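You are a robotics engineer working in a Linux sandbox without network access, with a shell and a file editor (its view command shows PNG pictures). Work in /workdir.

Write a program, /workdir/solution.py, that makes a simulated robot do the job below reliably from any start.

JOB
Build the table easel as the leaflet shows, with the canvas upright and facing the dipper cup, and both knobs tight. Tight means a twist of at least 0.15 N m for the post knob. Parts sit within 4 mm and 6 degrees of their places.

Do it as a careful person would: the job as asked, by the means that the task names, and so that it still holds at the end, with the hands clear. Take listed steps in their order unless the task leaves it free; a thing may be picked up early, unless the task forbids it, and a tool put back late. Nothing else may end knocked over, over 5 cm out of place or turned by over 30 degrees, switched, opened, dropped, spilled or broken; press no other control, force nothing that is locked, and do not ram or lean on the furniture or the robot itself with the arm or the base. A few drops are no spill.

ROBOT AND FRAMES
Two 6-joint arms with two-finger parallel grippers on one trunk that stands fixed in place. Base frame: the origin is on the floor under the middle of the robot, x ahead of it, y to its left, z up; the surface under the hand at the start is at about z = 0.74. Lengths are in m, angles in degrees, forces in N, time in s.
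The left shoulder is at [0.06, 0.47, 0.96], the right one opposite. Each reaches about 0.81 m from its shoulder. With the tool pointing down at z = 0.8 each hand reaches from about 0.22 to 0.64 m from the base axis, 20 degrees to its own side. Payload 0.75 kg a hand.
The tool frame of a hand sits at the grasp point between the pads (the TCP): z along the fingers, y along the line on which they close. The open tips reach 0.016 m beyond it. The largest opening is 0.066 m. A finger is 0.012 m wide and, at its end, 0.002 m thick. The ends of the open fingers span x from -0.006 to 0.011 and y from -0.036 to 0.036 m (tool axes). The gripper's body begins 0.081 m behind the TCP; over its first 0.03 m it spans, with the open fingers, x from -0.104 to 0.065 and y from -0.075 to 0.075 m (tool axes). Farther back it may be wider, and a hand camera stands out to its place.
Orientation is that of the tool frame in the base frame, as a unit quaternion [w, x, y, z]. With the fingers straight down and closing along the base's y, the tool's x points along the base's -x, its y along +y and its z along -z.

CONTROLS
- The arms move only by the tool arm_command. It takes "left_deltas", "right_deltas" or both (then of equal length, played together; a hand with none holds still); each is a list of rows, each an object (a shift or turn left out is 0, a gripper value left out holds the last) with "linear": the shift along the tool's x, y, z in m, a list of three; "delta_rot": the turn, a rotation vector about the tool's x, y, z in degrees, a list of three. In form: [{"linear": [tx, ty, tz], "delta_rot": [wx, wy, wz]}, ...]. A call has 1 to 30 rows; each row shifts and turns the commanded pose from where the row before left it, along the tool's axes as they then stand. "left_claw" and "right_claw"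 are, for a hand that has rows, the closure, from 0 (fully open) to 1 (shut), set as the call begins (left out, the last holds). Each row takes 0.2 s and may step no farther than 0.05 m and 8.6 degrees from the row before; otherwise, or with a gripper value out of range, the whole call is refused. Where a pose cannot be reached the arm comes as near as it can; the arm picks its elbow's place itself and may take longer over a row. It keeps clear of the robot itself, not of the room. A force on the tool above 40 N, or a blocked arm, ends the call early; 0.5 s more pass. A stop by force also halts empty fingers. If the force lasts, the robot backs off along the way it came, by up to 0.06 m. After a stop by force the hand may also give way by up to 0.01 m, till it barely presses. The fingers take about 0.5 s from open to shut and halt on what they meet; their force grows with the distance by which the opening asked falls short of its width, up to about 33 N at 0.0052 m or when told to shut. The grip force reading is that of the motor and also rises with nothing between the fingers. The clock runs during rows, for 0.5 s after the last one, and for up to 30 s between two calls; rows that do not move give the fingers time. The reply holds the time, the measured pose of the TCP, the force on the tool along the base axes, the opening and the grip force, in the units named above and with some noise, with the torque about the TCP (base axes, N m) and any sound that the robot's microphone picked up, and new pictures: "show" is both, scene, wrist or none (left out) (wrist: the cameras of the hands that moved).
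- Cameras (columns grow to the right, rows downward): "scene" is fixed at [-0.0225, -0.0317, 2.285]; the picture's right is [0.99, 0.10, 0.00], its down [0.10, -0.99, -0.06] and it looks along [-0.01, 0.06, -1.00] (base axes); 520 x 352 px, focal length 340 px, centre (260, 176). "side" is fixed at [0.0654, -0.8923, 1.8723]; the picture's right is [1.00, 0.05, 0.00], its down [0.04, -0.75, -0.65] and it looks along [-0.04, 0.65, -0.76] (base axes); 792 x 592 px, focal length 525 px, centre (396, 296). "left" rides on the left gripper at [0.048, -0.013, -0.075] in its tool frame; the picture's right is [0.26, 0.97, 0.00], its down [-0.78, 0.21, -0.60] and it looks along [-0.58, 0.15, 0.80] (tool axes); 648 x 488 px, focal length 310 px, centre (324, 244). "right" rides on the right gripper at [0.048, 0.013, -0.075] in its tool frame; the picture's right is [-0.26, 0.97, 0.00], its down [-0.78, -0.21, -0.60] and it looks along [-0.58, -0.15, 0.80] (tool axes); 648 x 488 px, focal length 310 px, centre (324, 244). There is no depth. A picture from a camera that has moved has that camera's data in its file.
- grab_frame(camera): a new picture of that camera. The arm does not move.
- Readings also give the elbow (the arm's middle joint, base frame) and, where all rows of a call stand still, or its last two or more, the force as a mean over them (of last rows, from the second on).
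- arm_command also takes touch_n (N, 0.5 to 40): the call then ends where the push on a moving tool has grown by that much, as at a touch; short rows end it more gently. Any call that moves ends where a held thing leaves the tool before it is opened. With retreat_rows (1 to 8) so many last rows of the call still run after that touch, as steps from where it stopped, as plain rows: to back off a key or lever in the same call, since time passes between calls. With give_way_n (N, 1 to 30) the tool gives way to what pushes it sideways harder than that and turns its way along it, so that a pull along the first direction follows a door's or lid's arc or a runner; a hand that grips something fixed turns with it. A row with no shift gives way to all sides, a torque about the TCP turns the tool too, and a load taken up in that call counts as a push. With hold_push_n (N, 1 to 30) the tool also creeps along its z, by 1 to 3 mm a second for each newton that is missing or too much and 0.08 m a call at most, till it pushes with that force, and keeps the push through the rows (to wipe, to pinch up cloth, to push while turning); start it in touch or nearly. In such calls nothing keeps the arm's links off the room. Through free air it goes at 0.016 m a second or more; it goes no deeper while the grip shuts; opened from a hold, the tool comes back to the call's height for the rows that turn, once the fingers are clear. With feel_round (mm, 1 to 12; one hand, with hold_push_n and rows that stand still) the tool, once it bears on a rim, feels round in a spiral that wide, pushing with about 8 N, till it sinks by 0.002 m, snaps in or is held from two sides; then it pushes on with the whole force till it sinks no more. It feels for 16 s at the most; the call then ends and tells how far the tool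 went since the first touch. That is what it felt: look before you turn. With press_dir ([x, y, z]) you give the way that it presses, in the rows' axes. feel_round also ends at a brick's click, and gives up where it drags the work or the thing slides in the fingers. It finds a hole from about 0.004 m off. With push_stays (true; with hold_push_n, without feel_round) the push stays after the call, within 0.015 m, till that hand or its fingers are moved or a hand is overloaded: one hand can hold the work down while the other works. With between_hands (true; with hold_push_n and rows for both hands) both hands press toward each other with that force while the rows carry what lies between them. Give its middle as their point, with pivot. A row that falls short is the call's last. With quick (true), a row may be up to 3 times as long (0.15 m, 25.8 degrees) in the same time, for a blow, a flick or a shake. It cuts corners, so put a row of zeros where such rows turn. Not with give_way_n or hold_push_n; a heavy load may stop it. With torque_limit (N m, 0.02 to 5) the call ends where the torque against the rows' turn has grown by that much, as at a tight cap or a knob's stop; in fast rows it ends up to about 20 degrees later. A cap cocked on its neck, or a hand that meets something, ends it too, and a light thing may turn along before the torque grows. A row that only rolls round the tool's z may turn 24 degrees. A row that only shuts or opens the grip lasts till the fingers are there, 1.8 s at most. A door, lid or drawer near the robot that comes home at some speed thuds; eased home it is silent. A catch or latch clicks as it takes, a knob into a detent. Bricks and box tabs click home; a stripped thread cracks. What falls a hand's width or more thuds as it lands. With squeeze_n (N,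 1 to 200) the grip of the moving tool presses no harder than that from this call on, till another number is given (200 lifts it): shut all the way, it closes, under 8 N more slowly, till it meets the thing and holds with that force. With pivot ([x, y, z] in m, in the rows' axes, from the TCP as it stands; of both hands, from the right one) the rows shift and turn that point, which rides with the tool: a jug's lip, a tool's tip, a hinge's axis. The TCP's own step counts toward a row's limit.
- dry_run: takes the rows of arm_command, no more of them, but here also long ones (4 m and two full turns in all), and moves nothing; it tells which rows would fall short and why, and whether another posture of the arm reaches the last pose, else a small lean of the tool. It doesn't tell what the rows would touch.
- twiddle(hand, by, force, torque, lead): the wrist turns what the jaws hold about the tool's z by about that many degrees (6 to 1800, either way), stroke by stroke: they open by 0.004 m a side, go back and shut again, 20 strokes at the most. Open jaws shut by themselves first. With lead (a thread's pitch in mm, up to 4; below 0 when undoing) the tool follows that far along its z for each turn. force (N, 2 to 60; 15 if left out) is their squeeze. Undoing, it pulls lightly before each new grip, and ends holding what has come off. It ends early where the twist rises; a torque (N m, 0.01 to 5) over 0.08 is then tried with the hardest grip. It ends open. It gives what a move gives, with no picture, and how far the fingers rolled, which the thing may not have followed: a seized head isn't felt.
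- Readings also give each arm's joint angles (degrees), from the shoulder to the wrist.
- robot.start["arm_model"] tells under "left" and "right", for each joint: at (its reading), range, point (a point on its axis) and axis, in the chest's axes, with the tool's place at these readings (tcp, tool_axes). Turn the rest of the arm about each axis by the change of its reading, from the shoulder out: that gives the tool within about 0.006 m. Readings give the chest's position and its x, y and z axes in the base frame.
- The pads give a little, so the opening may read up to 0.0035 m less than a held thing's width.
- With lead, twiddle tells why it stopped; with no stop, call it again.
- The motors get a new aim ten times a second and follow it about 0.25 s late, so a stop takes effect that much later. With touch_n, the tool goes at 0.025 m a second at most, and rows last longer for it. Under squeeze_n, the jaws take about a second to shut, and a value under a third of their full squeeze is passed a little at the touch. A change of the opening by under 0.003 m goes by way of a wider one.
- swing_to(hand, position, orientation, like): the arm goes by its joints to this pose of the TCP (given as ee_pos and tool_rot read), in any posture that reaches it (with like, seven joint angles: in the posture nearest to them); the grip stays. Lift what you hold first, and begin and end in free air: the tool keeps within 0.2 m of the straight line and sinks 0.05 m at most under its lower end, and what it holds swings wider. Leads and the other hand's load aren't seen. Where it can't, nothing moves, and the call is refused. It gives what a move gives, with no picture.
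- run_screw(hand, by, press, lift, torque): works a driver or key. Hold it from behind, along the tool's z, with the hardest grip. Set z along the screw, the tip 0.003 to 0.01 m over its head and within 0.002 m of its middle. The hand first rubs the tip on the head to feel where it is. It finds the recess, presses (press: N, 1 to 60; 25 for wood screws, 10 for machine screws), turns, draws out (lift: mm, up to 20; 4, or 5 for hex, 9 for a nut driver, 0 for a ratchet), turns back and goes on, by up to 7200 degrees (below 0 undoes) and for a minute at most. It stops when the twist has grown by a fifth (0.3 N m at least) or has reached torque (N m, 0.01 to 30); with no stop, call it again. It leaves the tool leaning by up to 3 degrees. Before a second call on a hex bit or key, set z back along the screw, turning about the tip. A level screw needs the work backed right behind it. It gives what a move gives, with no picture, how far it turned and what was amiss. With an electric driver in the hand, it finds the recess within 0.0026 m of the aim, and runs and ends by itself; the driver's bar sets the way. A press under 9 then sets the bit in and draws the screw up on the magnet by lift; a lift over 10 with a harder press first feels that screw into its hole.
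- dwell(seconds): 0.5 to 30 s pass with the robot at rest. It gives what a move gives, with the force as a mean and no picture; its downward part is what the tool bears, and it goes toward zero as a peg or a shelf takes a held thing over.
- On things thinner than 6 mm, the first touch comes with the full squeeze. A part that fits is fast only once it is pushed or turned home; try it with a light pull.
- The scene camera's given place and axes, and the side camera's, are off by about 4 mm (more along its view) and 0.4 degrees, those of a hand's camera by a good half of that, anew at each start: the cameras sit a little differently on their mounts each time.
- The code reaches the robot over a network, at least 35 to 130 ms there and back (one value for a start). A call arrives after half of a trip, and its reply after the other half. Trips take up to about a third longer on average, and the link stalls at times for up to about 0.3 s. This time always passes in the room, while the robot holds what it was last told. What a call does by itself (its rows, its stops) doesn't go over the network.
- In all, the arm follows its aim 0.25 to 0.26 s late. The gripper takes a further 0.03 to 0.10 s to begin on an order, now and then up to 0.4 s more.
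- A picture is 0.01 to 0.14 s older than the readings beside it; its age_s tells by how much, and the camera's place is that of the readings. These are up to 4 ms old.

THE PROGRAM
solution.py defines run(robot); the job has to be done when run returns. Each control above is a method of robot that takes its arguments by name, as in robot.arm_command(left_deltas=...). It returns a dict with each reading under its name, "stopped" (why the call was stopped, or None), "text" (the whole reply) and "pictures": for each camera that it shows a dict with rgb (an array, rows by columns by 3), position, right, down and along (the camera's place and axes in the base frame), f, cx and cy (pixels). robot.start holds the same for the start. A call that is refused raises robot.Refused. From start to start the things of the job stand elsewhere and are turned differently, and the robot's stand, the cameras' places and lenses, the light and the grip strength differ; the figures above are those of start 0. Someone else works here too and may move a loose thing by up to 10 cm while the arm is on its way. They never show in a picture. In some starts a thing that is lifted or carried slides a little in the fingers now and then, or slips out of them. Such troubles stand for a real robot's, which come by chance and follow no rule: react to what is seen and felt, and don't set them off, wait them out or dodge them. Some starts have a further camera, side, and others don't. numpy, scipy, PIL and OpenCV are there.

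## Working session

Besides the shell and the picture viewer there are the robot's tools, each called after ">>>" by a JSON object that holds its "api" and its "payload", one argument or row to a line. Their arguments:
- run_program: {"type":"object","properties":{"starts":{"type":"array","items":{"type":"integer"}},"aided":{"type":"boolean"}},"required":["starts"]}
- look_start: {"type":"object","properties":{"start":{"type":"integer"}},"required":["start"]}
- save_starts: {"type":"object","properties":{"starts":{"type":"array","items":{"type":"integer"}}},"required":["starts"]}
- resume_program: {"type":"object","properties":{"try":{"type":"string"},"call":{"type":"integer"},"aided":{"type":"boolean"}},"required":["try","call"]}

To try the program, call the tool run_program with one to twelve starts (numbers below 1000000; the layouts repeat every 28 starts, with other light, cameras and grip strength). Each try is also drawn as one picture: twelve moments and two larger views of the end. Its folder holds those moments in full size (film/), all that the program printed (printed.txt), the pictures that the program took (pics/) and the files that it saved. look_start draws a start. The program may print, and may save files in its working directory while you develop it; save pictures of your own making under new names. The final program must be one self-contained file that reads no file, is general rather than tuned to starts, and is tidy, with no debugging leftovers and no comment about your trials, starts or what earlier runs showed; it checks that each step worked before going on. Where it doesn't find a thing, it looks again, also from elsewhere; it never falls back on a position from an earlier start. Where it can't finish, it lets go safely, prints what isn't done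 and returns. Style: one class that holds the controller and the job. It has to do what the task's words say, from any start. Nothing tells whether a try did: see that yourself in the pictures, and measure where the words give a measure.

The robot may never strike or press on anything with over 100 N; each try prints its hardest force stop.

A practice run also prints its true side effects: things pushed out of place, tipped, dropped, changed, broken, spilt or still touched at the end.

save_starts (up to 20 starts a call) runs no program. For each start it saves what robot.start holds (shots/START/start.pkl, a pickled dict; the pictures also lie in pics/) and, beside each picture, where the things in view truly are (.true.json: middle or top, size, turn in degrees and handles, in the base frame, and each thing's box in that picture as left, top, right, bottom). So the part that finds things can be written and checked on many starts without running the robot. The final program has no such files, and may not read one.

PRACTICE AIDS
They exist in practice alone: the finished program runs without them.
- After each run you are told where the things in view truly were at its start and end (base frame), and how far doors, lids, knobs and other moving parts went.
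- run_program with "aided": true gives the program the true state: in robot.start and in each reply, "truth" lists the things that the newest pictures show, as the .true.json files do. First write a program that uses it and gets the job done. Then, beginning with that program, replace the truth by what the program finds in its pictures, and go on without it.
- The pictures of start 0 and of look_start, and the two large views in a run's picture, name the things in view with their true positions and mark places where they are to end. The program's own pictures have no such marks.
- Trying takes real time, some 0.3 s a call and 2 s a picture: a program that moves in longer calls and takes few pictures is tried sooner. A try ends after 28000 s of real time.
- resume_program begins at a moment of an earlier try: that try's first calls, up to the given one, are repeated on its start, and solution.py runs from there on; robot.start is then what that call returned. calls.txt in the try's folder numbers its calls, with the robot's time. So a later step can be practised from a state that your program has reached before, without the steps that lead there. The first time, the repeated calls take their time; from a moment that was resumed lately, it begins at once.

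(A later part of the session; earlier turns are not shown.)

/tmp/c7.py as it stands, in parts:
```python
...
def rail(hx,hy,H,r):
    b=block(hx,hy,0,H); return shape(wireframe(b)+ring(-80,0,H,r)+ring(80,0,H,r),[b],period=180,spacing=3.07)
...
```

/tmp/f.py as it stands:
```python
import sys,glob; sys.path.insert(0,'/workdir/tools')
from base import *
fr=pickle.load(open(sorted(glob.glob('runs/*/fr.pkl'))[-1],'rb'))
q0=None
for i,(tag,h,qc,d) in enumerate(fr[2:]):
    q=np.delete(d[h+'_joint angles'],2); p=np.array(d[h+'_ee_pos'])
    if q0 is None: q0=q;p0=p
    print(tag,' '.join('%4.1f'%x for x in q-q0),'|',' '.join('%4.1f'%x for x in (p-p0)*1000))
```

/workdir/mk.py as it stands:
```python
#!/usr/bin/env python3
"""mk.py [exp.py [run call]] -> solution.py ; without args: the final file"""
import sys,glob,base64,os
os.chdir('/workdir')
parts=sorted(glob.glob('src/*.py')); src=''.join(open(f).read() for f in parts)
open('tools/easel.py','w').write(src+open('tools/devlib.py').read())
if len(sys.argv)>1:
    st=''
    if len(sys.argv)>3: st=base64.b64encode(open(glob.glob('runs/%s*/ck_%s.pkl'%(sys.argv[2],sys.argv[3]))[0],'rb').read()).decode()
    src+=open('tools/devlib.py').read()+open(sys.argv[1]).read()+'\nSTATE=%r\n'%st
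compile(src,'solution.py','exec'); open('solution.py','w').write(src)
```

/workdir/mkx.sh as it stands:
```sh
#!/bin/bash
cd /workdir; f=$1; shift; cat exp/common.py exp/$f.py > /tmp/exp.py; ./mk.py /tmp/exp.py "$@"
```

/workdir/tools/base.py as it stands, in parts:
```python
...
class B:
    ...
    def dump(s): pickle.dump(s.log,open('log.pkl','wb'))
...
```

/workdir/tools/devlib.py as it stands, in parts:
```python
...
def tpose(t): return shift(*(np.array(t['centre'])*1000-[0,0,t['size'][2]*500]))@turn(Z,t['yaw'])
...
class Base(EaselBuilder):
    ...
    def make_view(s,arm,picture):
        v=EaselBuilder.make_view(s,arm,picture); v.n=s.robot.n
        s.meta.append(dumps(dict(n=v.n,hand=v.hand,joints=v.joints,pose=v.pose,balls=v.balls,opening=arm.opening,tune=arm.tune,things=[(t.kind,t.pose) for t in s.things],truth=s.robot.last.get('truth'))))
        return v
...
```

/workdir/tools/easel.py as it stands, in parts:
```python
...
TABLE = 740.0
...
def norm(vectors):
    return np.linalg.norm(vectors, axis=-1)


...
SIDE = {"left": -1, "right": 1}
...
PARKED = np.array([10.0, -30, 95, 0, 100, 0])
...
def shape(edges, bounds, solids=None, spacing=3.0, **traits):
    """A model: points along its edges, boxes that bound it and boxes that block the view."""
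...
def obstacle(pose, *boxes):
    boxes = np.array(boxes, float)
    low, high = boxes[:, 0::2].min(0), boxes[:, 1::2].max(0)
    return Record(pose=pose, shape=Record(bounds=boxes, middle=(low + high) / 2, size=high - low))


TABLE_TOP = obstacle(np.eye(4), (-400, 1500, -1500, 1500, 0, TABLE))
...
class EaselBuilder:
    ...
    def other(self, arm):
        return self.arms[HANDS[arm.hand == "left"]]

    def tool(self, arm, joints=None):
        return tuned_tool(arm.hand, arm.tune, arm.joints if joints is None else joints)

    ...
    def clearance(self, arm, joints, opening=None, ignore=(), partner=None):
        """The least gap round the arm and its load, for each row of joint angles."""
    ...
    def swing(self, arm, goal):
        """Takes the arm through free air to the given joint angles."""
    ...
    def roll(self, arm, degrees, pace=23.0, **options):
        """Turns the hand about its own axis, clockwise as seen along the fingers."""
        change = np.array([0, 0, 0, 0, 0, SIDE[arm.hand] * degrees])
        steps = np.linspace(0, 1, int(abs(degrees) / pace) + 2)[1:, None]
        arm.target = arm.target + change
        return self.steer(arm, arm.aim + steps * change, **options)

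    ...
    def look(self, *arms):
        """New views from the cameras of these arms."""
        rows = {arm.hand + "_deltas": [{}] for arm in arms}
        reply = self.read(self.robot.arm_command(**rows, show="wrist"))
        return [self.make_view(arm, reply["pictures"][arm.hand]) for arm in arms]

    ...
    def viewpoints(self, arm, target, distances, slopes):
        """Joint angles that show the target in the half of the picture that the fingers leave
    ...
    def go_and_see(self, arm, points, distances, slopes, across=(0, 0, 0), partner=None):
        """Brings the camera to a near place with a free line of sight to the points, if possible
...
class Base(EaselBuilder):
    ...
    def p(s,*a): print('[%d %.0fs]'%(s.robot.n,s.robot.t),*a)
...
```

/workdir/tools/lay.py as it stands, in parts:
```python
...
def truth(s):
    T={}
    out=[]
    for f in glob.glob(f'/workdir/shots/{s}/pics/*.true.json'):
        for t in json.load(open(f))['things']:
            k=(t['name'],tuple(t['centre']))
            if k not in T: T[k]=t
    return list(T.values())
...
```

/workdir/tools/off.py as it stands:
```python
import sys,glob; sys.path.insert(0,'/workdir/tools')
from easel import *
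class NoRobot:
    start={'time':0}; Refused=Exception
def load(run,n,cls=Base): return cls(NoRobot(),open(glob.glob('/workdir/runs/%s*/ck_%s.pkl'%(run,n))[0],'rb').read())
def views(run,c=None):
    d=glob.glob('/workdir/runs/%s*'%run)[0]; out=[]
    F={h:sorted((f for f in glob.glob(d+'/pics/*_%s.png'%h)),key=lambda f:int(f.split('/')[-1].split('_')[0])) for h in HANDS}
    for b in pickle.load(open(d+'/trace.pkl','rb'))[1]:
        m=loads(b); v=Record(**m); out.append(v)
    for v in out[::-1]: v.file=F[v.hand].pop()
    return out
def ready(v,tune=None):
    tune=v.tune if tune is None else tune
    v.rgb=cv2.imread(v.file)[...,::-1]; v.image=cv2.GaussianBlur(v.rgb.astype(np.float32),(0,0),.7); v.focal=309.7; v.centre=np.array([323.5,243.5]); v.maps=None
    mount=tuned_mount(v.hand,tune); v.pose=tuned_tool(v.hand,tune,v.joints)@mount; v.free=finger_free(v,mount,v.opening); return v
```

>>> {"api": "resume_program", "payload": {
  "try": "029_start2",
  "call": 461,
  "aided": true
}}

```text
start 2: the program ran to its end; ended at 855 s after 75 calls; force stops 0; side effects: ea nut1 is still touched; picture: runs/030_start2/film.png
truly, at the start (base frame, m): easel foot middle [0.369, 0.048, 0.759], turned -103.0 degrees; easel post middle [0.58, 0.251, 0.851], turned -107.0 degrees; square collar middle [0.46, 0.269, 0.753], turned -157.0 degrees; easel post middle [0.559, 0.184, 0.851], turned -107.0 degrees; square collar middle [0.376, 0.229, 0.753], turned -143.0 degrees; grooved ledge middle [0.377, 0.399, 0.748], turned 48.0 degrees; landscape canvas middle [0.519, -0.185, 0.791], turned -92.0 degrees; clamp bar middle [0.473, -0.321, 0.748], turned 163.0 degrees; head rail middle [0.286, -0.153, 0.746], turned -171.0 degrees; dipper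 cup middle [0.224, 0.194, 0.754], turned 30.0 degrees; post knob middle [0.526, -0.069, 0.748], turned 117.0 degrees; post knob middle [0.515, -0.015, 0.748], turned -76.0 degrees; post holder middle [0.57, 0.217, 0.753], turned -107.0 degrees; canvas rest middle [0.519, -0.185, 0.748], turned -92.0 degrees
truly, at the end (base frame, m): easel foot middle [0.351, -0.002, 0.759], turned -94.0 degrees; easel post middle [0.379, 0.074, 0.857], turned 176.0 degrees; square collar middle [0.367, -0.085, 0.791], turned -94.0 degrees; easel post middle [0.367, -0.085, 0.855], turned 176.0 degrees; square collar middle [0.379, 0.075, 0.791], turned -94.0 degrees; grooved ledge middle [0.363, -0.004, 0.812], turned -94.0 degrees; landscape canvas middle [0.373, -0.006, 0.86], turned -95.0 degrees; clamp bar middle [0.373, -0.006, 0.909], turned -95.0 degrees; head rail middle [0.373, -0.007, 0.943], turned 86.0 degrees; dipper cup middle [0.224, 0.194, 0.754], turned 30.0 degrees; post knob middle [0.526, -0.069, 0.748], turned 117.0 degrees; post knob middle [0.38, 0.073, 0.958], turned -114.0 degrees; post holder middle [0.569, 0.218, 0.753], turned -107.0 degrees; canvas rest middle [0.519, -0.185, 0.748], turned -92.0 degrees; leaflet middle [0.704, -0.105, 0.873], turned -87.0 degrees
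 [ 0.16  0.29 -0.22 -0.02 -0.    0.22]
[514 822s] CK 
[515 823s] roll 0.32 [373.27  81.91 970.01] [2.1, -3.7, 5.9] 0.04
[516 824s] roll 0.29 [373.78  82.01 969.82] [3.8, -3.5, 8.1] 0.06
[517 826s] roll 0.67 [373.48  81.71 969.72] [0.3, -0.6, 2.5] 0.04
[518 827s] roll 0.64 [373.08  81.81 969.61] [1.3, -2.9, 4.9] 0.06
[519 829s] roll 0.38 [373.48  82.31 969.3 ] [2.0, -3.4, 6.1] 0.02
[520 830s] roll 0.23 [373.98  82.91 968.99] [-0.6, 0.3, 3.6] 0.04
[521 831s] roll 0.74 [374.18  83.01 968.79] [0.8, -1.5, 3.6] 0.08
[522 833s] roll 0.52 [374.28  83.11 968.69] [0.3, -0.7, 2.5] 0.04
[523 834s] roll 0.56 [373.98  82.81 968.59] [1.0, -2.0, 3.0] 0.04
[524 835s] roll 0.56 [373.38  82.91 968.77] [-0.6, 0.6, 0.8] 0.06
[525 836s] ([0.366, 0.081, 0.956], -6.0, 1) ([0.366, 0.001, 0.942], 91.0, 1)
[528 842s]   back [ 1.29  0.73 11.37  0.16 -0.15 -0.  ]
[529 844s]   settled in 1 [-0.75 -0.22  0.27]
[530 846s]    regrip 24.2 [ 0.05 -0.42 -0.51  0.15 -0.15  0.3 ]
[530 846s] CK 
[531 847s] roll 0.52 [373.07  81.6  969.82] [3.6, -4.2, 9.2] 0.04
[532 848s] roll 0.79 [373.88  82.01 969.62] [1.0, -1.5, 2.9] 0.08
[533 850s] roll 1.37 [374.28  82.52 969.4 ] [0.6, -0.4, 4.5] 0.17
[534 851s] roll 1.19 [373.48  83.72 969.17] [-0.2, 0.2, 7.9] 0.16
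[535 853s] roll 1.03 [377.11  89.57 969.87] [1.2, 2.6, 5.4] 0.06
   STOPPED 536 arm_command stopped in row 4 (left hand): the held thing left the tool; the commanded pose is now the measured one
Traceback (most recent call last):
  File "solution.py", line 1212, in run
    try: c.main()
         ~~~~~~^^
  File "solution.py", line 1263, in main
    r=s.roll(arm,30,pace=8,torque_limit=.2); s.p('roll %.2f'%(arm.joints[5]-arm.aim[5]),s.tool(arm)[:3,3],s.F(arm),r['left_wrist_torque'][2])
  File "solution.py", line 809, in roll
    return self.steer(arm, arm.aim + steps * change, **options)
           ~~~~~~~~~~^^^^^^^^^^^^^^^^^^^^^^^^^^^^^^^^^^^^^^^^^^
  File "solution.py", line 1192, in steer
    q0=arm.joints; a0=arm.aim; r=EaselBuilder.steer(s,arm,aims,**o); s.moves.append((s.robot.n,'steer',arm.hand,q0,a0,np.array(aims),arm.joints,arm.load and arm.load.kind)); return r
                                 ~~~~~~~~~~~~~~~~~~^^^^^^^^^^^^^^^^
  File "solution.py", line 756, in steer
    reply = self.take_note(arm, self.robot.arm_command(**part, **options))
  File "solution.py", line 768, in take_note
    raise LookupError(f"the {lost.kind} slipped out of the fingers")
LookupError: the knob slipped out of the fingers
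[536 855s] CK end
real 207 s cpu 2
```

```bash
cd /workdir && head -60 runs/030*/printed.txt | cut -c1-200; cat > /tmp/a.py <<'E'
from off import *
import glob
F=sorted(glob.glob('runs/030_start2/pics/*_right.png'))[-6:]
ims=[cv2.imread(f) for f in F]
cv2.imwrite('view/a.png',np.vstack([np.hstack([cv2.resize(i[60:260,200:440],None,fx=1.8,fy=1.8,interpolation=cv2.INTER_CUBIC) for i in ims[k:k+3]]) for k in (0,3)]))
m,meta,log=pickle.load(open('runs/030_start2/trace.pkl','rb'))
for n,name,k,d in log:
    if n>=529: print(n,np.array(d['left_ee_pos'])*1000,d['left_joint angles'],d['left_ft_force'],d['left_wrist_torque'],d['left_gripper_width'],d['left_grasp_force'],d['stopped'])
print(set(k for l in log for k in l[3]))
E
./py /tmp/a.py
```

```text
[[ 1.   -0.   -0.04 -0.49]
 [-0.   -1.   -0.    0.48]
 [-0.04  0.   -1.   21.5 ]
 [ 0.    0.    0.    1.  ]] [[  0.14  -0.99  -0.01 372.02]
 [ -0.99  -0.14   0.04  81.82]
 [ -0.04   0.01  -1.   970.32]
 [  0.     0.     0.     1.  ]]
[462 732s] roll -148.6350468408818 -149.39497951893003 [373.08  81.53 971.61] [0.0, 0.3, 5.1] [-0.04, -0.12, 0.02]
[463 733s] ([0.366, 0.08, 0.961], -19.0, 1) ([0.367, 0.0, 0.942], 90.0, 1)
[466 739s]   back [-0.1  -0.14 14.38 -0.2   0.31 -0.24]
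[467 740s]   settled in 1 [ 0.16 -0.1   0.17]
[468 742s]    regrip 24.6 [ 0.55  0.48 -1.83  0.05  0.08  0.22]
[468 742s] CK 
[469 746s] roll -148.79446170399063 -149.387290209266 [372.77  81.89 967.69] [-1.0, 1.2, 0.0] [-0.24, -0.05, 0.0]
[470 746s] ([0.366, 0.08, 0.96], 43.0, 1) ([0.367, -0.001, 0.942], 90.0, 1)
[473 752s]   back [ 0.59 -0.28 11.29  0.15 -0.15 -0.17]
[474 754s]   settled in 1 [-0.44 -0.01  0.3 ]
[475 756s]    regrip 25.2 [-0.15  0.29 -0.22 -0.02 -0.    0.31]
[475 756s] CK 
[476 759s] roll -148.68526026873627 -149.387290209266 [373.57  82.3  969.21] [-0.3, 0.8, 2.9] [-0.09, -0.04, 0.02]
[477 760s] ([0.366, 0.081, 0.959], 107.0, 1) ([0.367, 0.0, 0.942], 90.0, 1)
[480 766s]   back [ 1.4  -0.16 12.39 -0.01 -0.16 -0.25]
[481 768s]   settled in 1 [0.16 0.2  1.08]
[482 769s]    regrip 24.400000000000002 [ 0.65  0.38 -1.02  0.15 -0.15  0.06]
[482 769s] CK 
[483 773s] roll -148.83890536060144 -149.387290209266 [373.17  82.49 968.  ] [-0.5, 0.5, 1.2] [-0.16, -0.09, 0.04]
[484 773s] ([0.366, 0.081, 0.959], 172.0, 1) ([0.367, 0.0, 0.942], 90.0, 1)
[487 779s]   back [ 0.7  -0.06 13.21 -0.17 -0.18 -0.25]
[490 783s]   settled in 3 [0.06 0.7  0.47]
[491 785s]    regrip 24.1 [ 0.46  0.59 -0.52 -0.02 -0.    0.31]
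[491 785s] CK 
[492 788s] roll -148.87603698916752 -149.35237552100827 [373.57  83.   968.69] [-1.9, 1.4, 1.2] [-0.2, -0.09, 0.01]
[493 789s] ([0.367, 0.081, 0.958], -127.0, 1) ([0.367, 0.001, 0.942], 90.0, 1)
[496 795s]   back [ 0.89  0.83 11.27  0.14  0.01 -0.09]
[497 797s]   settled in 1 [ 0.05  0.79 -0.73]
[498 798s]    regrip 24.299999999999997 [ 0.35  0.97 -2.15  0.22  0.09  0.31]
[498 798s] CK 
[499 800s] roll 0.49 [373.88  83.4  968.38] [-0.7, -0.4, 3.2] 0.06
[500 801s] roll 0.46 [373.78  83.3  968.28] [0.3, 0.3, 2.3] 0.03
[501 802s] roll 0.34 [373.58  83.3  968.18] [1.1, -1.1, 3.0] 0.03
[502 804s] roll 0.45 [372.87  83.29 967.57] [1.8, -1.6, 3.9] 0.02
[503 805s] roll 0.75 [373.77  83.7  967.66] [-2.7, 2.4, 0.2] 0.02
[504 807s] roll 0.34 [374.07  83.9  967.46] [1.7, -2.1, 3.5] 0.02
[505 808s] roll 0.42 [374.17  83.9  967.36] [1.9, -1.4, 3.2] 0.04
[506 809s] roll 0.57 [373.77  83.5  967.25] [-2.1, 2.8, 0.1] 0.04
[507 811s] roll 0.69 [373.27  83.29 967.27] [0.7, -0.2, 0.9] 0.05
[508 812s] roll 0.43 [373.07  83.49 967.26] [-2.4, 1.1, 0.9] 0.04
[509 813s] ([0.366, 0.082, 0.957], -66.0, 1) ([0.367, 0.001, 0.942], 90.0, 1)
[512 819s]   back [ 0.8   1.03 11.86  0.14  0.01 -0.25]
[513 820s]   settled in 1 [-0.14  0.5   0.67]
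[514 822s]    regrip 24.400000000000002 [ 0.16  0.29 -0.22 -0.02 -0.    0.22]
[514 822s] CK 
[515 823s] roll 0.32 [373.27  81.91 970.01] [2.1, -3.7, 5.9] 0.04
[516 824s] roll 0.29 [373.78  82.01 969.82] [3.8, -3.5, 8.1] 0.06
[517 826s] roll 0.67 [373.48  81.71 969.72] [0.3, -0.6, 2.5] 0.04
[518 827s] roll 0.64 [373.08  81.81 969.61] [1.3, -2.9, 4.9] 0.06
[519 829s] roll 0.38 [373.48  82.31 969.3 ] [2.0, -3.4, 6.1] 0.02
[520 830s] roll 0.23 [373.98  82.91 968.99] [-0.6, 0.3, 3.6] 0.04
[521 831s] roll 0.74 [374.18  83.01 968.79] [0.8, -1.5, 3.6] 0.08
[522 833s] roll 0.52 [374.28  83.11 968.69] [0.3, -0.7, 2.5] 0.04
529 [366.7  83.8 967.8] [52.0, 31.5, 0.0, 61.9, -1.0, 90.5, 150.6] [0.1, -0.5, 1.6] [0.07, 0.09, -0.01] 0.0445 0.1 None
530 [367.5  83.6 967. ] [51.9, 31.5, 0.0, 62.1, -1.0, 90.2, 150.7] [1.7, -3.3, 8.8] [0.14, 0.2, 0.02] 0.0242 20.9 None
531 [368.5  83.8 967. ] [51.8, 31.4, 0.0, 62.2, -1.1, 89.9, 121.1] [3.6, -4.2, 9.2] [0.01, 0.01, 0.04] 0.0242 20.5 None
532 [369.3  84.2 966.8] [51.8, 31.4, 0.0, 62.3, -1.1, 89.8, 91.4] [1.0, -1.5, 2.9] [-0.24, -0.14, 0.08] 0.0242 20.9 None
533 [369.7  84.7 966.6] [51.6, 31.4, 0.0, 62.3, -1.0, 89.9, 62.1] [0.6, -0.4, 4.5] [-0.23, -0.24, 0.17] 0.0243 21.1 None
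534 [368.9  85.9 966.4] [51.6, 31.4, 0.0, 62.3, -1.0, 90.2, 31.8] [-0.2, 0.2, 7.9] [-0.11, 0.0, 0.16] 0.0243 21.0 None
535 [372.5  91.7 967.2] [51.1, 31.2, 0.0, 62.5, -1.6, 90.7, 1.6] [1.2, 2.6, 5.4] [0.05, 0.17, 0.06] 0.021 21.5 None
536 [378.9  96.2 967.2] [50.3, 31.2, 0.0, 62.5, -2.0, 90.5, -28.5] [1.4, -0.5, 1.1] [-0.03, 0.06, 0.02] 0.0002 17.0 stopped in row 4 (left hand): the held thing left the tool; the commanded pose is now the measured one
{'stopped', 'text', 'time', 'right_grasp_force', 'right_tool_rot', 'left_joint angles', 'left_wrist_torque', 'right_ee_pos', 'left_tool_rot', 'left_mean force', 'right_ft_force', 'right_joint angles', 'chest axes', 'left_ee_pos', 'right_wrist_torque', 'stopped in row 4 (left hand)', "left joints allow a turn about the tool's z of", 'chest position', 'left_ft_force', 'left_gripper_width', 'right_mean force', 'left_elbow', 'right_gripper_width', 'right_elbow', 'left_grasp_force', "right joints allow a turn about the tool's z of"}
```

View /workdir/view/a.png

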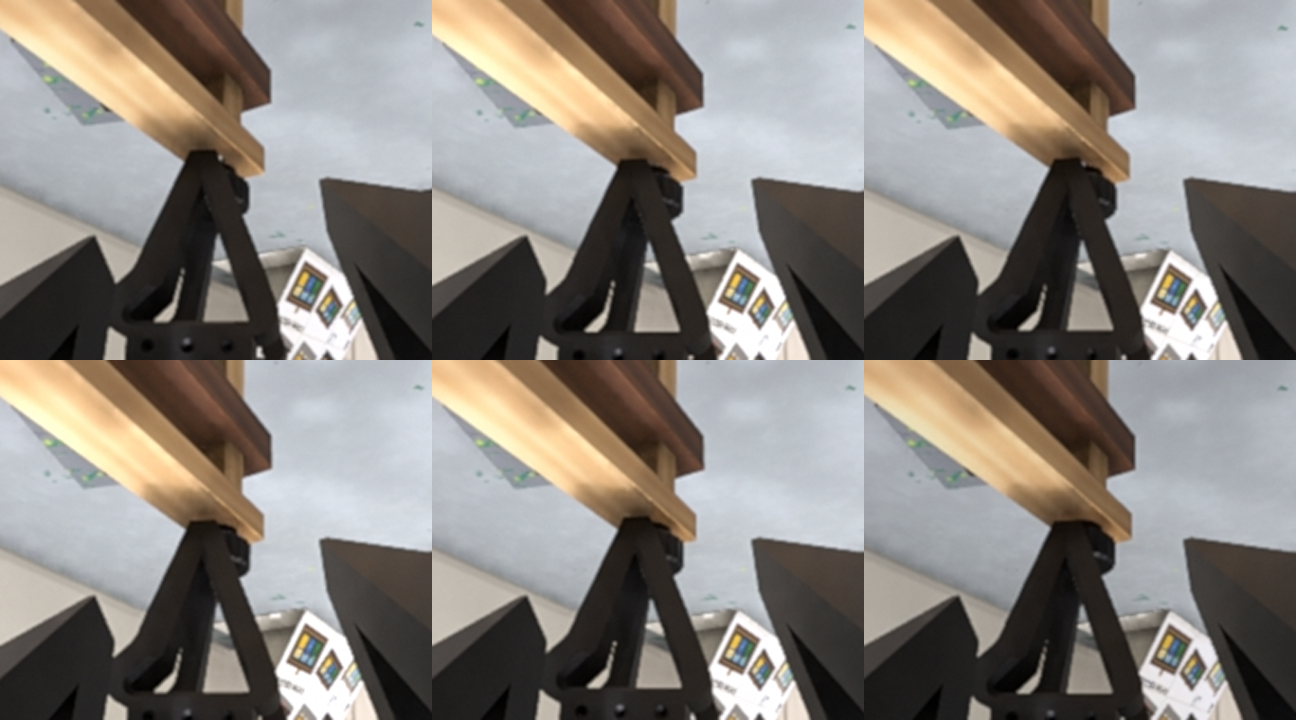

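```bash
cd /workdir && cat > exp/e9.py <<'E'
class Dev(Com):
    def kn(s):
        o=[]
        for t in s.robot.truth:
            if (t['name'] in('post knob','easel post') and t['centre'][2]>.8 and t['centre'][1]>0) or t['name'] in('easel foot','head rail'): o.append((t['name'][-4:],[int(round(x*1000)) for x in t['centre']],t['yaw']))
        return o
    def main(s):
        step=s.steps[8]; m=s.m; arm=m.arm; seat=s.seat; o=s.other(arm); knob=m.thing
        s.roll(arm,40,pace=8)
        for j in range(14):
            r=s.roll(arm,6,pace=3); T=[r['left_wrist_torque']]
            s.look(o); r=s.robot.last; T.append(r['left_wrist_torque']); 
            s.p('%.0f lag %.2f'%(arm.aim[5],r['left_joint angles'][6]-arm.aim[5]),np.array(T)@s.tool(arm)[:3,2],s.tool(arm)[:3,3],'%.1f'%arm.opening,*s.kn())
E
./mkx.sh e9 030 530
```

```text
(no output)
```

>>> {"api": "resume_program", "payload": {
  "try": "030_start2",
  "call": 530,
  "aided": true
}}

```text
start 2: the program ran to its end; ended at 874 s after 29 calls; force stops 0; side effects: ea nut1 is still touched; picture: runs/031_start2/film.png
truly, at the start (base frame, m): easel foot middle [0.369, 0.048, 0.759], turned -103.0 degrees; easel post middle [0.58, 0.251, 0.851], turned -107.0 degrees; square collar middle [0.46, 0.269, 0.753], turned -157.0 degrees; easel post middle [0.559, 0.184, 0.851], turned -107.0 degrees; square collar middle [0.376, 0.229, 0.753], turned -143.0 degrees; grooved ledge middle [0.377, 0.399, 0.748], turned 48.0 degrees; landscape canvas middle [0.519, -0.185, 0.791], turned -92.0 degrees; clamp bar middle [0.473, -0.321, 0.748], turned 163.0 degrees; head rail middle [0.286, -0.153, 0.746], turned -171.0 degrees; dipper cup middle [0.224, 0.194, 0.754], turned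 30.0 degrees; post knob middle [0.526, -0.069, 0.748], turned 117.0 degrees; post knob middle [0.515, -0.015, 0.748], turned -76.0 degrees; post holder middle [0.57, 0.217, 0.753], turned -107.0 degrees; canvas rest middle [0.519, -0.185, 0.748], turned -92.0 degrees
truly, at the end (base frame, m): easel foot middle [0.342, 0.001, 0.759], turned -89.0 degrees; easel post middle [0.366, 0.081, 0.855], turned 179.0 degrees; square collar middle [0.365, -0.079, 0.791], turned -90.0 degrees; easel post middle [0.366, -0.079, 0.855], turned -179.0 degrees; grooved ledge middle [0.355, 0.001, 0.812], turned -90.0 degrees; landscape canvas middle [0.366, 0.001, 0.86], turned -90.0 degrees; clamp bar middle [0.367, 0.001, 0.909], turned -91.0 degrees; head rail middle [0.368, 0.0, 0.942], turned 88.0 degrees; dipper cup middle [0.224, 0.194, 0.754], turned 30.0 degrees; post knob middle [0.526, -0.069, 0.748], turned 117.0 degrees; post knob middle [0.37, 0.081, 0.956], turned -111.0 degrees; post holder middle [0.569, 0.218, 0.753], turned -107.0 degrees; canvas rest middle [0.519, -0.185, 0.748], turned -92.0 degrees; leaflet middle [0.704, -0.105, 0.873], turned -87.0 degrees
 lag 0.15 [-0.03 -0.06] [373.48  82.21 969.91] 24.4 ('foot', [342, 1, 759], -89.0) ('post', [365, 81, 855], -180.0) ('rail', [367, 1, 942], 90.0) ('knob', [367, 81, 956], -58.0)
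[537 853s] 93 lag 0.55 [-0.03 -0.  ] [373.58  82.31 969.81] 24.4 ('foot', [342, 1, 759], -89.0) ('post', [365, 81, 855], -180.0) ('rail', [367, 1, 942], 90.0) ('knob', [367, 81, 956], -63.0)
[539 855s] 87 lag 0.55 [-0.06 -0.04] [373.58  82.41 969.7 ] 24.5 ('foot', [342, 1, 759], -89.0) ('post', [365, 81, 855], -180.0) ('rail', [367, 1, 942], 90.0) ('knob', [367, 81, 956], -69.0)
[541 857s] 81 lag 0.45 [-0.05 -0.05] [373.38  82.51 969.7 ] 24.5 ('foot', [342, 1, 759], -89.0) ('post', [365, 81, 855], -180.0) ('rail', [367, 1, 942], 89.0) ('knob', [367, 81, 956], -75.0)
[543 859s] 75 lag 0.75 [-0.09 -0.1 ] [373.58  82.51 969.6 ] 24.5 ('foot', [342, 1, 759], -89.0) ('post', [365, 81, 855], 180.0) ('rail', [366, 1, 942], 89.0) ('knob', [367, 81, 956], -81.0)
[545 860s] 69 lag 0.65 [-0.13 -0.1 ] [372.98  82.51 969.7 ] 24.5 ('foot', [342, 1, 759], -89.0) ('post', [365, 81, 855], 180.0) ('rail', [365, 1, 942], 89.0) ('knob', [367, 81, 956], -87.0)
[547 862s] 63 lag 1.05 [-0.16 -0.15] [373.08  82.61 969.6 ] 24.5 ('foot', [342, 1, 759], -89.0) ('post', [365, 81, 855], 179.0) ('rail', [365, 1, 942], 88.0) ('knob', [367, 81, 956], -93.0)
[549 864s] 57 lag 1.05 [-0.23 -0.17] [373.08  82.61 969.6 ] 24.5 ('foot', [342, 1, 759], -89.0) ('post', [365, 81, 855], 179.0) ('rail', [364, 1, 942], 88.0) ('knob', [367, 81, 956], -98.0)
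[551 866s] 51 lag 1.45 [-0.29 -0.22] [372.98  82.91 969.39] 24.4 ('foot', [342, 1, 759], -89.0) ('post', [365, 81, 855], 179.0) ('rail', [364, 1, 942], 88.0) ('knob', [367, 81, 956], -104.0)
[553 868s] 45 lag 1.85 [-0.27 -0.22] [373.48  82.92 969.39] 24.4 ('foot', [342, 1, 759], -89.0) ('post', [365, 81, 855], 179.0) ('rail', [365, 0, 942], 88.0) ('knob', [367, 81, 956], -108.0)
[555 870s] 39 lag 1.75 [-0.26 -0.26] [373.38  83.01 969.39] 24.7 ('foot', [342, 1, 759], -89.0) ('post', [366, 81, 855], 179.0) ('rail', [365, 0, 942], 88.0) ('knob', [368, 81, 956], -110.0)
[557 872s] 33 lag 1.85 [-0.27 -0.26] [373.08  83.42 969.37] 25.1 ('foot', [342, 1, 759], -89.0) ('post', [366, 81, 855], 179.0) ('rail', [366, 0, 942], 88.0) ('knob', [369, 81, 956], -111.0)
[559 874s] 27 lag 1.15 [-0.19 -0.19] [373.08  84.32 969.45] 24.1 ('foot', [342, 1, 759], -89.0) ('post', [366, 81, 855], 179.0) ('rail', [368, 0, 942], 88.0) ('knob', [370, 81, 956], -111.0)
[559 874s] CK end
real 76 s cpu 2
```

```bash
cd /workdir
cat > /tmp/a.py <<'E'
from off import *
import json
sys.path.insert(0,'tools'); from lay import truth
ims=[]
for s in range(28):
    st=pickle.load(open('shots/%d/start.pkl'%s,'rb'))
    T=truth(s)
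    if s==0: print(T if isinstance(T,list) else T)
    p=st['pictures']['scene']; print(s,np.round(p['position'],2),p['rgb'].shape,round(p['f']),np.round(st['chest position'],3),np.round(st['left_ee_pos'],2),np.round(st['right_ee_pos'],2),list(st['pictures']),round(st['pictures']['left']['f']),st['pictures']['left']['rgb'].shape)
E
./py /tmp/a.py | cut -c1-1500; cat tools/lay.py
```

```text
[{'name': 'easel foot', 'centre': [0.54, -0.014, 0.759], 'size': [0.22, 0.15, 0.038], 'yaw': 92.0, 'tilt': 0, 'foot_top_z': [0.74, 0.778], 'box': [556, 297, 630, 368]}, {'name': 'easel post', 'centre': [0.609, 0.274, 0.851], 'size': [0.014, 0.014, 0.21], 'yaw': -75.0, 'tilt': 0, 'foot_top_z': [0.746, 0.956], 'box': [596, 203, 618, 254]}, {'name': 'square collar', 'centre': [0.265, 0.368, 0.753], 'size': [0.026, 0.026, 0.026], 'yaw': 90.0, 'tilt': 0, 'foot_top_z': [0.74, 0.766], 'box': [475, 225, 485, 236]}, {'name': 'easel post', 'centre': [0.627, 0.207, 0.851], 'size': [0.014, 0.014, 0.21], 'yaw': -75.0, 'tilt': 0, 'foot_top_z': [0.746, 0.956], 'box': [604, 219, 631, 272]}, {'name': 'square collar', 'centre': [0.513, 0.167, 0.753], 'size': [0.026, 0.026, 0.026], 'yaw': -35.0, 'tilt': 0, 'foot_top_z': [0.74, 0.766]}, {'name': 'grooved ledge', 'centre': [0.335, 0.044, 0.748], 'size': [0.2, 0.048, 0.016], 'yaw': -13.0, 'tilt': 0, 'foot_top_z': [0.74, 0.756], 'box': [520, 306, 549, 328]}, {'name': 'landscape canvas', 'centre': [0.568, -0.229, 0.791], 'size': [0.12, 0.016, 0.09], 'yaw': -82.0, 'tilt': 0, 'foot_top_z': [0.746, 0.836], 'box': [606, 363, 644, 427]}, {'name': 'clamp bar', 'centre': [0.336, -0.156, 0.748], 'size': [0.2, 0.028, 0.016], 'yaw': -90.0, 'tilt': 0, 'foot_top_z': [0.74, 0.756], 'box': [509, 339, 529, 411]}, {'name': 'head rail', 'centre': [0.257, -0.156, 0.746], 'size':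 [0.2, 0.024, 0.012], 'yaw': 97.0, 'tilt': 0, 'foot_top_z': [0.74, 0.752], 'box': [478, 34
0 [-0.02 -0.03  2.28] (352, 520, 3) 340 [-0.    0.    0.96] [0.31 0.18 1.06] [ 0.39 -0.15  0.97] ['scene', 'right', 'left', 'side'] 310 (488, 648, 3)
1 [-0.07 -0.04  2.3 ] (352, 520, 3) 377 [ 0.   -0.    0.96] [0.31 0.17 1.06] [ 0.34 -0.1   0.97] ['scene', 'right', 'left', 'side'] 310 (488, 648, 3)
2 [-0.13 -0.    2.3 ] (352, 520, 3) 351 [-0.   -0.    0.96] [0.36 0.21 1.02] [ 0.27 -0.1   1.08] ['scene', 'right', 'left', 'side'] 310 (488, 648, 3)
3 [0.08 0.33 2.25] (352, 520, 3) 301 [ 0.   -0.    0.96] [0.34 0.11 1.04] [ 0.26 -0.11  1.08] ['scene', 'right', 'left', 'side'] 310 (488, 648, 3)
4 [-0.44 -0.34  2.27] (352, 520, 3) 336 [ 0.   -0.    0.96] [0.37 0.2  1.  ] [ 0.28 -0.07  1.07] ['scene', 'right', 'left', 'side'] 310 (488, 648, 3)
5 [ 0.21 -1.58  1.39] (352, 520, 3) 457 [-0.   -0.    0.96] [0.27 0.11 1.08] [ 0.27 -0.1   1.06] ['scene', 'right', 'left', 'side'] 310 (488, 648, 3)
6 [ 0.02 -0.36  2.26] (352, 520, 3) 348 [-0.    0.    0.96] [0.27 0.1  1.06] [ 0.32 -0.14  1.03] ['scene', 'right', 'left', 'side'] 310 (488, 648, 3)
7 [-0.1   0.06  2.3 ] (352, 520, 3) 336 [-0.   -0.    0.96] [0.32 0.15 1.02] [ 0.34 -0.11  1.01] ['scene', 'right', 'left', 'side'] 310 (488, 648, 3)
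8 [-0.12 -0.5   2.23] (352, 520, 3) 345 [0.   0.   0.96] [0.33 0.13 1.02] [ 0.33 -0.12  1.03] ['scene', 'right', 'left', 'side'] 310 (488, 648, 3)
9 [-0.1  -0.41  2.21] (352, 520, 3) 347 [ 0.   -0.    0.96] [0.31 0.17 1.1 ] [ 0.27 -0.09  1.05] ['scene', 'right', 'left', 'side'] 310 (488, 648, 3)
10 [-0.19  0.11  2.3 ] (352, 520, 3) 368 [0.   0.   0.96] [0.26 0.12 1.09] [ 0.33 -0.13  1.02] ['scene', 'right', 'left', 'side'] 310 (488, 648, 3)
11 [ 0.07 -1.47  1.19] (352, 520, 3) 348 [-0.    0.    0.96] [0.34 0.09 0.97] [ 0.34 -0.25  1.06] ['scene', 'right', 'left', 'side'] 310 (488, 648, 3)
12 [ 0.65 -0.99  1.22] (352, 520, 3) 461 [-0.   -0.    0.96] [0.3  0.18 1.07] [ 0.28 -0.08  1.06] ['scene', 'right', 'left', 'side'] 310 (488, 648, 3)
13 [ 0.12 -1.05  1.66] (352, 520, 3) 349 [0.   0.   0.96] [0.33 0.14 1.04] [ 0.33 -0.13  1.06] ['scene', 'right', 'left', 'side'] 310 (488, 648, 3)
14 [-0.33  0.57  2.21] (352, 520, 3) 280 [-0.    0.    0.96] [0.4  0.18 0.97] [ 0.27 -0.09  1.06] ['scene', 'right', 'left', 'side'] 310 (488, 648, 3)
15 [ 0.72 -0.94  1.97] (352, 520, 3) 458 [0.   0.   0.96] [0.35 0.22 1.06] [ 0.33 -0.13  1.05] ['scene', 'right', 'left', 'side'] 310 (488, 648, 3)
16 [ 0.01 -0.43  2.22] (352, 520, 3) 350 [0.   0.   0.96] [0.27 0.11 1.06] [ 0.32 -0.15  1.02] ['scene', 'right', 'left', 'side'] 310 (488, 648, 3)
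17 [-0.08 -0.22  2.28] (352, 520, 3) 349 [0.   0.   0.96] [0.28 0.07 1.05] [ 0.36 -0.21  1.05] ['scene', 'right', 'left', 'side'] 310 (488, 648, 3)
18 [-0.17  0.33  2.29] (352, 520, 3) 361 [ 0.   -0.    0.96] [0.34 0.24 1.  ] [ 0.35 -0.06  1.01] ['scene', 'right', 'left', 'side'] 310 (488, 648, 3)
19 [0.2  1.39 1.33] (352, 520, 3) 316 [-0.    0.    0.96] [0.35 0.29 1.05] [ 0.28 -0.06  1.06] ['scene', 'right', 'left', 'side'] 310 (488, 648, 3)
20 [-0.28  0.58  2.21] (352, 520, 3) 290 [ 0.   -0.    0.96] [0.37 0.19 1.02] [ 0.39 -0.15  0.97] ['scene', 'right', 'left', 'side'] 310 (488, 648, 3)
21 [ 0.7  -0.82  1.48] (352, 520, 3) 412 [ 0.   -0.    0.96] [0.43 0.34 1.02] [ 0.28 -0.06  1.06] ['scene', 'right', 'left', 'side'] 310 (488, 648, 3)
22 [0.05 0.   2.29] (352, 520, 3) 286 [-0.   -0.    0.96] [0.38 0.31 1.01] [ 0.34 -0.07  0.97] ['scene', 'right', 'left', 'side'] 310 (488, 648, 3)
23 [-0.41 -0.16  2.28] (352, 520, 3) 359 [0.   0.   0.96] [0.32 0.26 1.08] [ 0.28 -0.05  1.06] ['scene', 'right', 'left', 'side'] 310 (488, 648, 3)
24 [-0.02 -0.3   2.27] (352, 520, 3) 351 [-0.   -0.    0.96] [0.32 0.14 1.  ] [ 0.32 -0.14  1.01] ['scene', 'right', 'left', 'side'] 310 (488, 648, 3)
25 [ 0.   -0.16  2.28] (352, 520, 3) 362 [-0.   -0.    0.96] [0.31 0.17 1.09] [ 0.34 -0.1   1.02] ['scene', 'right', 'left', 'side'] 310 (488, 648, 3)
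26 [-0.04 -0.15  2.27] (352, 520, 3) 361 [-0.    0.    0.96] [0.39 0.15 0.97] [ 0.43 -0.24  1.  ] ['scene', 'right', 'left', 'side'] 310 (488, 648, 3)
27 [-0.28 -0.23  2.3 ] (352, 520, 3) 335 [0.   0.   0.96] [0.32 0.14 1.04] [ 0.32 -0.15  1.04] ['scene', 'right', 'left', 'side'] 310 (488, 648, 3)
import json,glob,pickle,sys
import numpy as np
def truth(s):
    T={}
    out=[]
    for f in glob.glob(f'/workdir/shots/{s}/pics/*.true.json'):
        for t in json.load(open(f))['things']:
            k=(t['name'],tuple(t['centre']))
            if k not in T: T[k]=t
    return list(T.values())
if __name__=='__main__':
  for s in range(28):
    try: d=pickle.load(open(f'/workdir/shots/{s}/start.pkl','rb'))
    except: continue
    print('==',s,list(d['pictures']),d['left_ee_pos'],d['right_ee_pos'],d['chest position'], d['arm_model']['left']['point'][1])
    if s<6:
      for t in sorted(truth(s),key=lambda t:t['name']): print('   ',t['name'],t['centre'],t['size'],t['yaw'],t['tilt'], {k:v for k,v in t.items() if k not in('name','centre','size','yaw','tilt','box')})
```

View /workdir/view/lay.png

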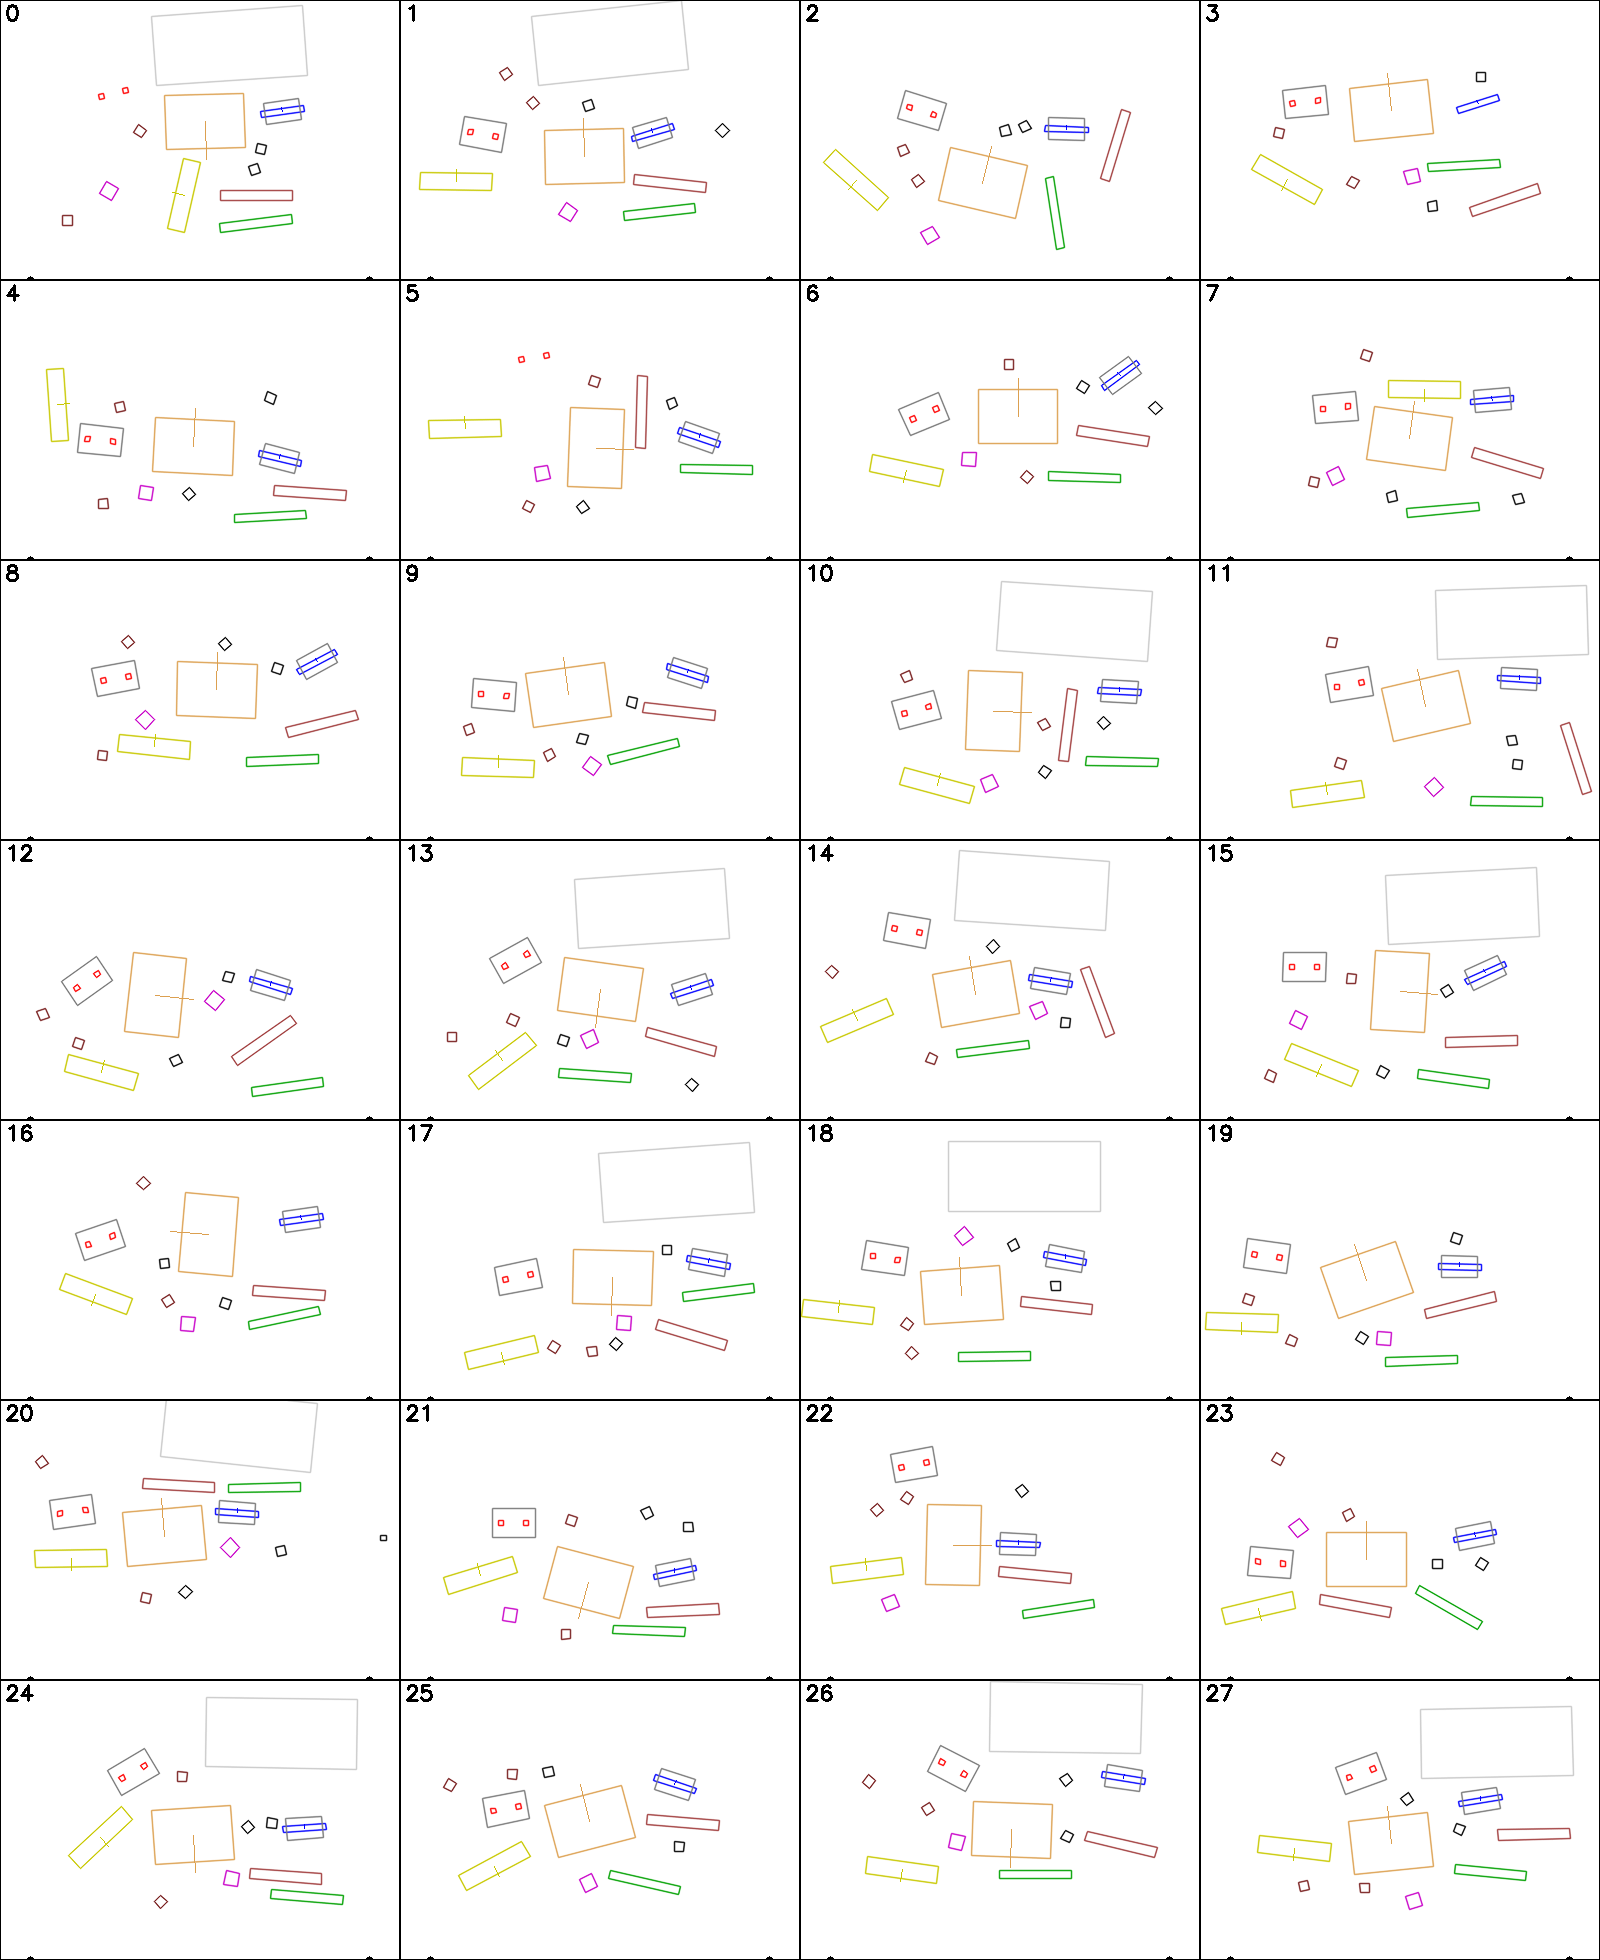

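```bash
cd /workdir && cat > exp/e10.py <<'E'
UNSEEN = obstacle(np.eye(4), (170, 1000, -800, 800, 0, 960), (570, 1000, -800, 800, 0, 1010))
UNSEEN.shape.solids = TABLE_TOP.shape.bounds - (0,0,0,0,0,5)
class Dev(Com):
    def main(s):
        s.things=[UNSEEN]; seen={}
        def note():
            for t in s.robot.truth: seen[t['name'],tuple(t['centre'])]=t
        note()
        for arm in s.arms.values(): s.swing(arm,PARKED)
        for arm in s.arms.values():
            for x,y in ((290,350),(560,370),(600,100),(300,70)):
                if s.go_and_see(arm,np.array([(x,-SIDE[arm.hand]*y,TABLE)]),(380,),(65,77,89)): s.look(arm); note()
                else: s.p('no view',x,y)
            s.swing(arm,PARKED)
        foot=[tpose(t) for t in seen.values() if t['name']=='easel foot'][0]
        for arm in s.arms.values():
            J,E=s.viewpoints(arm,foot[:3,3],(340,380),(50,60,70,80,89))
            J=J[s.random.permutation(len(J))[:1500]]; J=J[s.clearance(arm,J)>20]
            pick=[J[np.argmin(abs(J-arm.joints).sum(1))]]
            for k in range(6): pick.append(J[norm((J[:,None]-np.array(pick))*(1,1,1,.6,.8,.4)).min(1).argmax()])
            while pick:
                q=pick.pop(int(np.argmin([abs(q-arm.joints).sum() for q in pick])))
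                s.swing(arm,q); s.look(arm); note()
            s.swing(arm,PARKED)
        pickle.dump(list(seen.values()),open('truth.pkl','wb'))
        s.things=[]
E
sed -i 's/things=\[(t.kind,t.pose) for t in s.things\]/things=[(t.kind,t.pose) for t in s.things if hasattr(t,"kind")]/' tools/devlib.py
./mkx.sh e10
```

```text
(no output)
```

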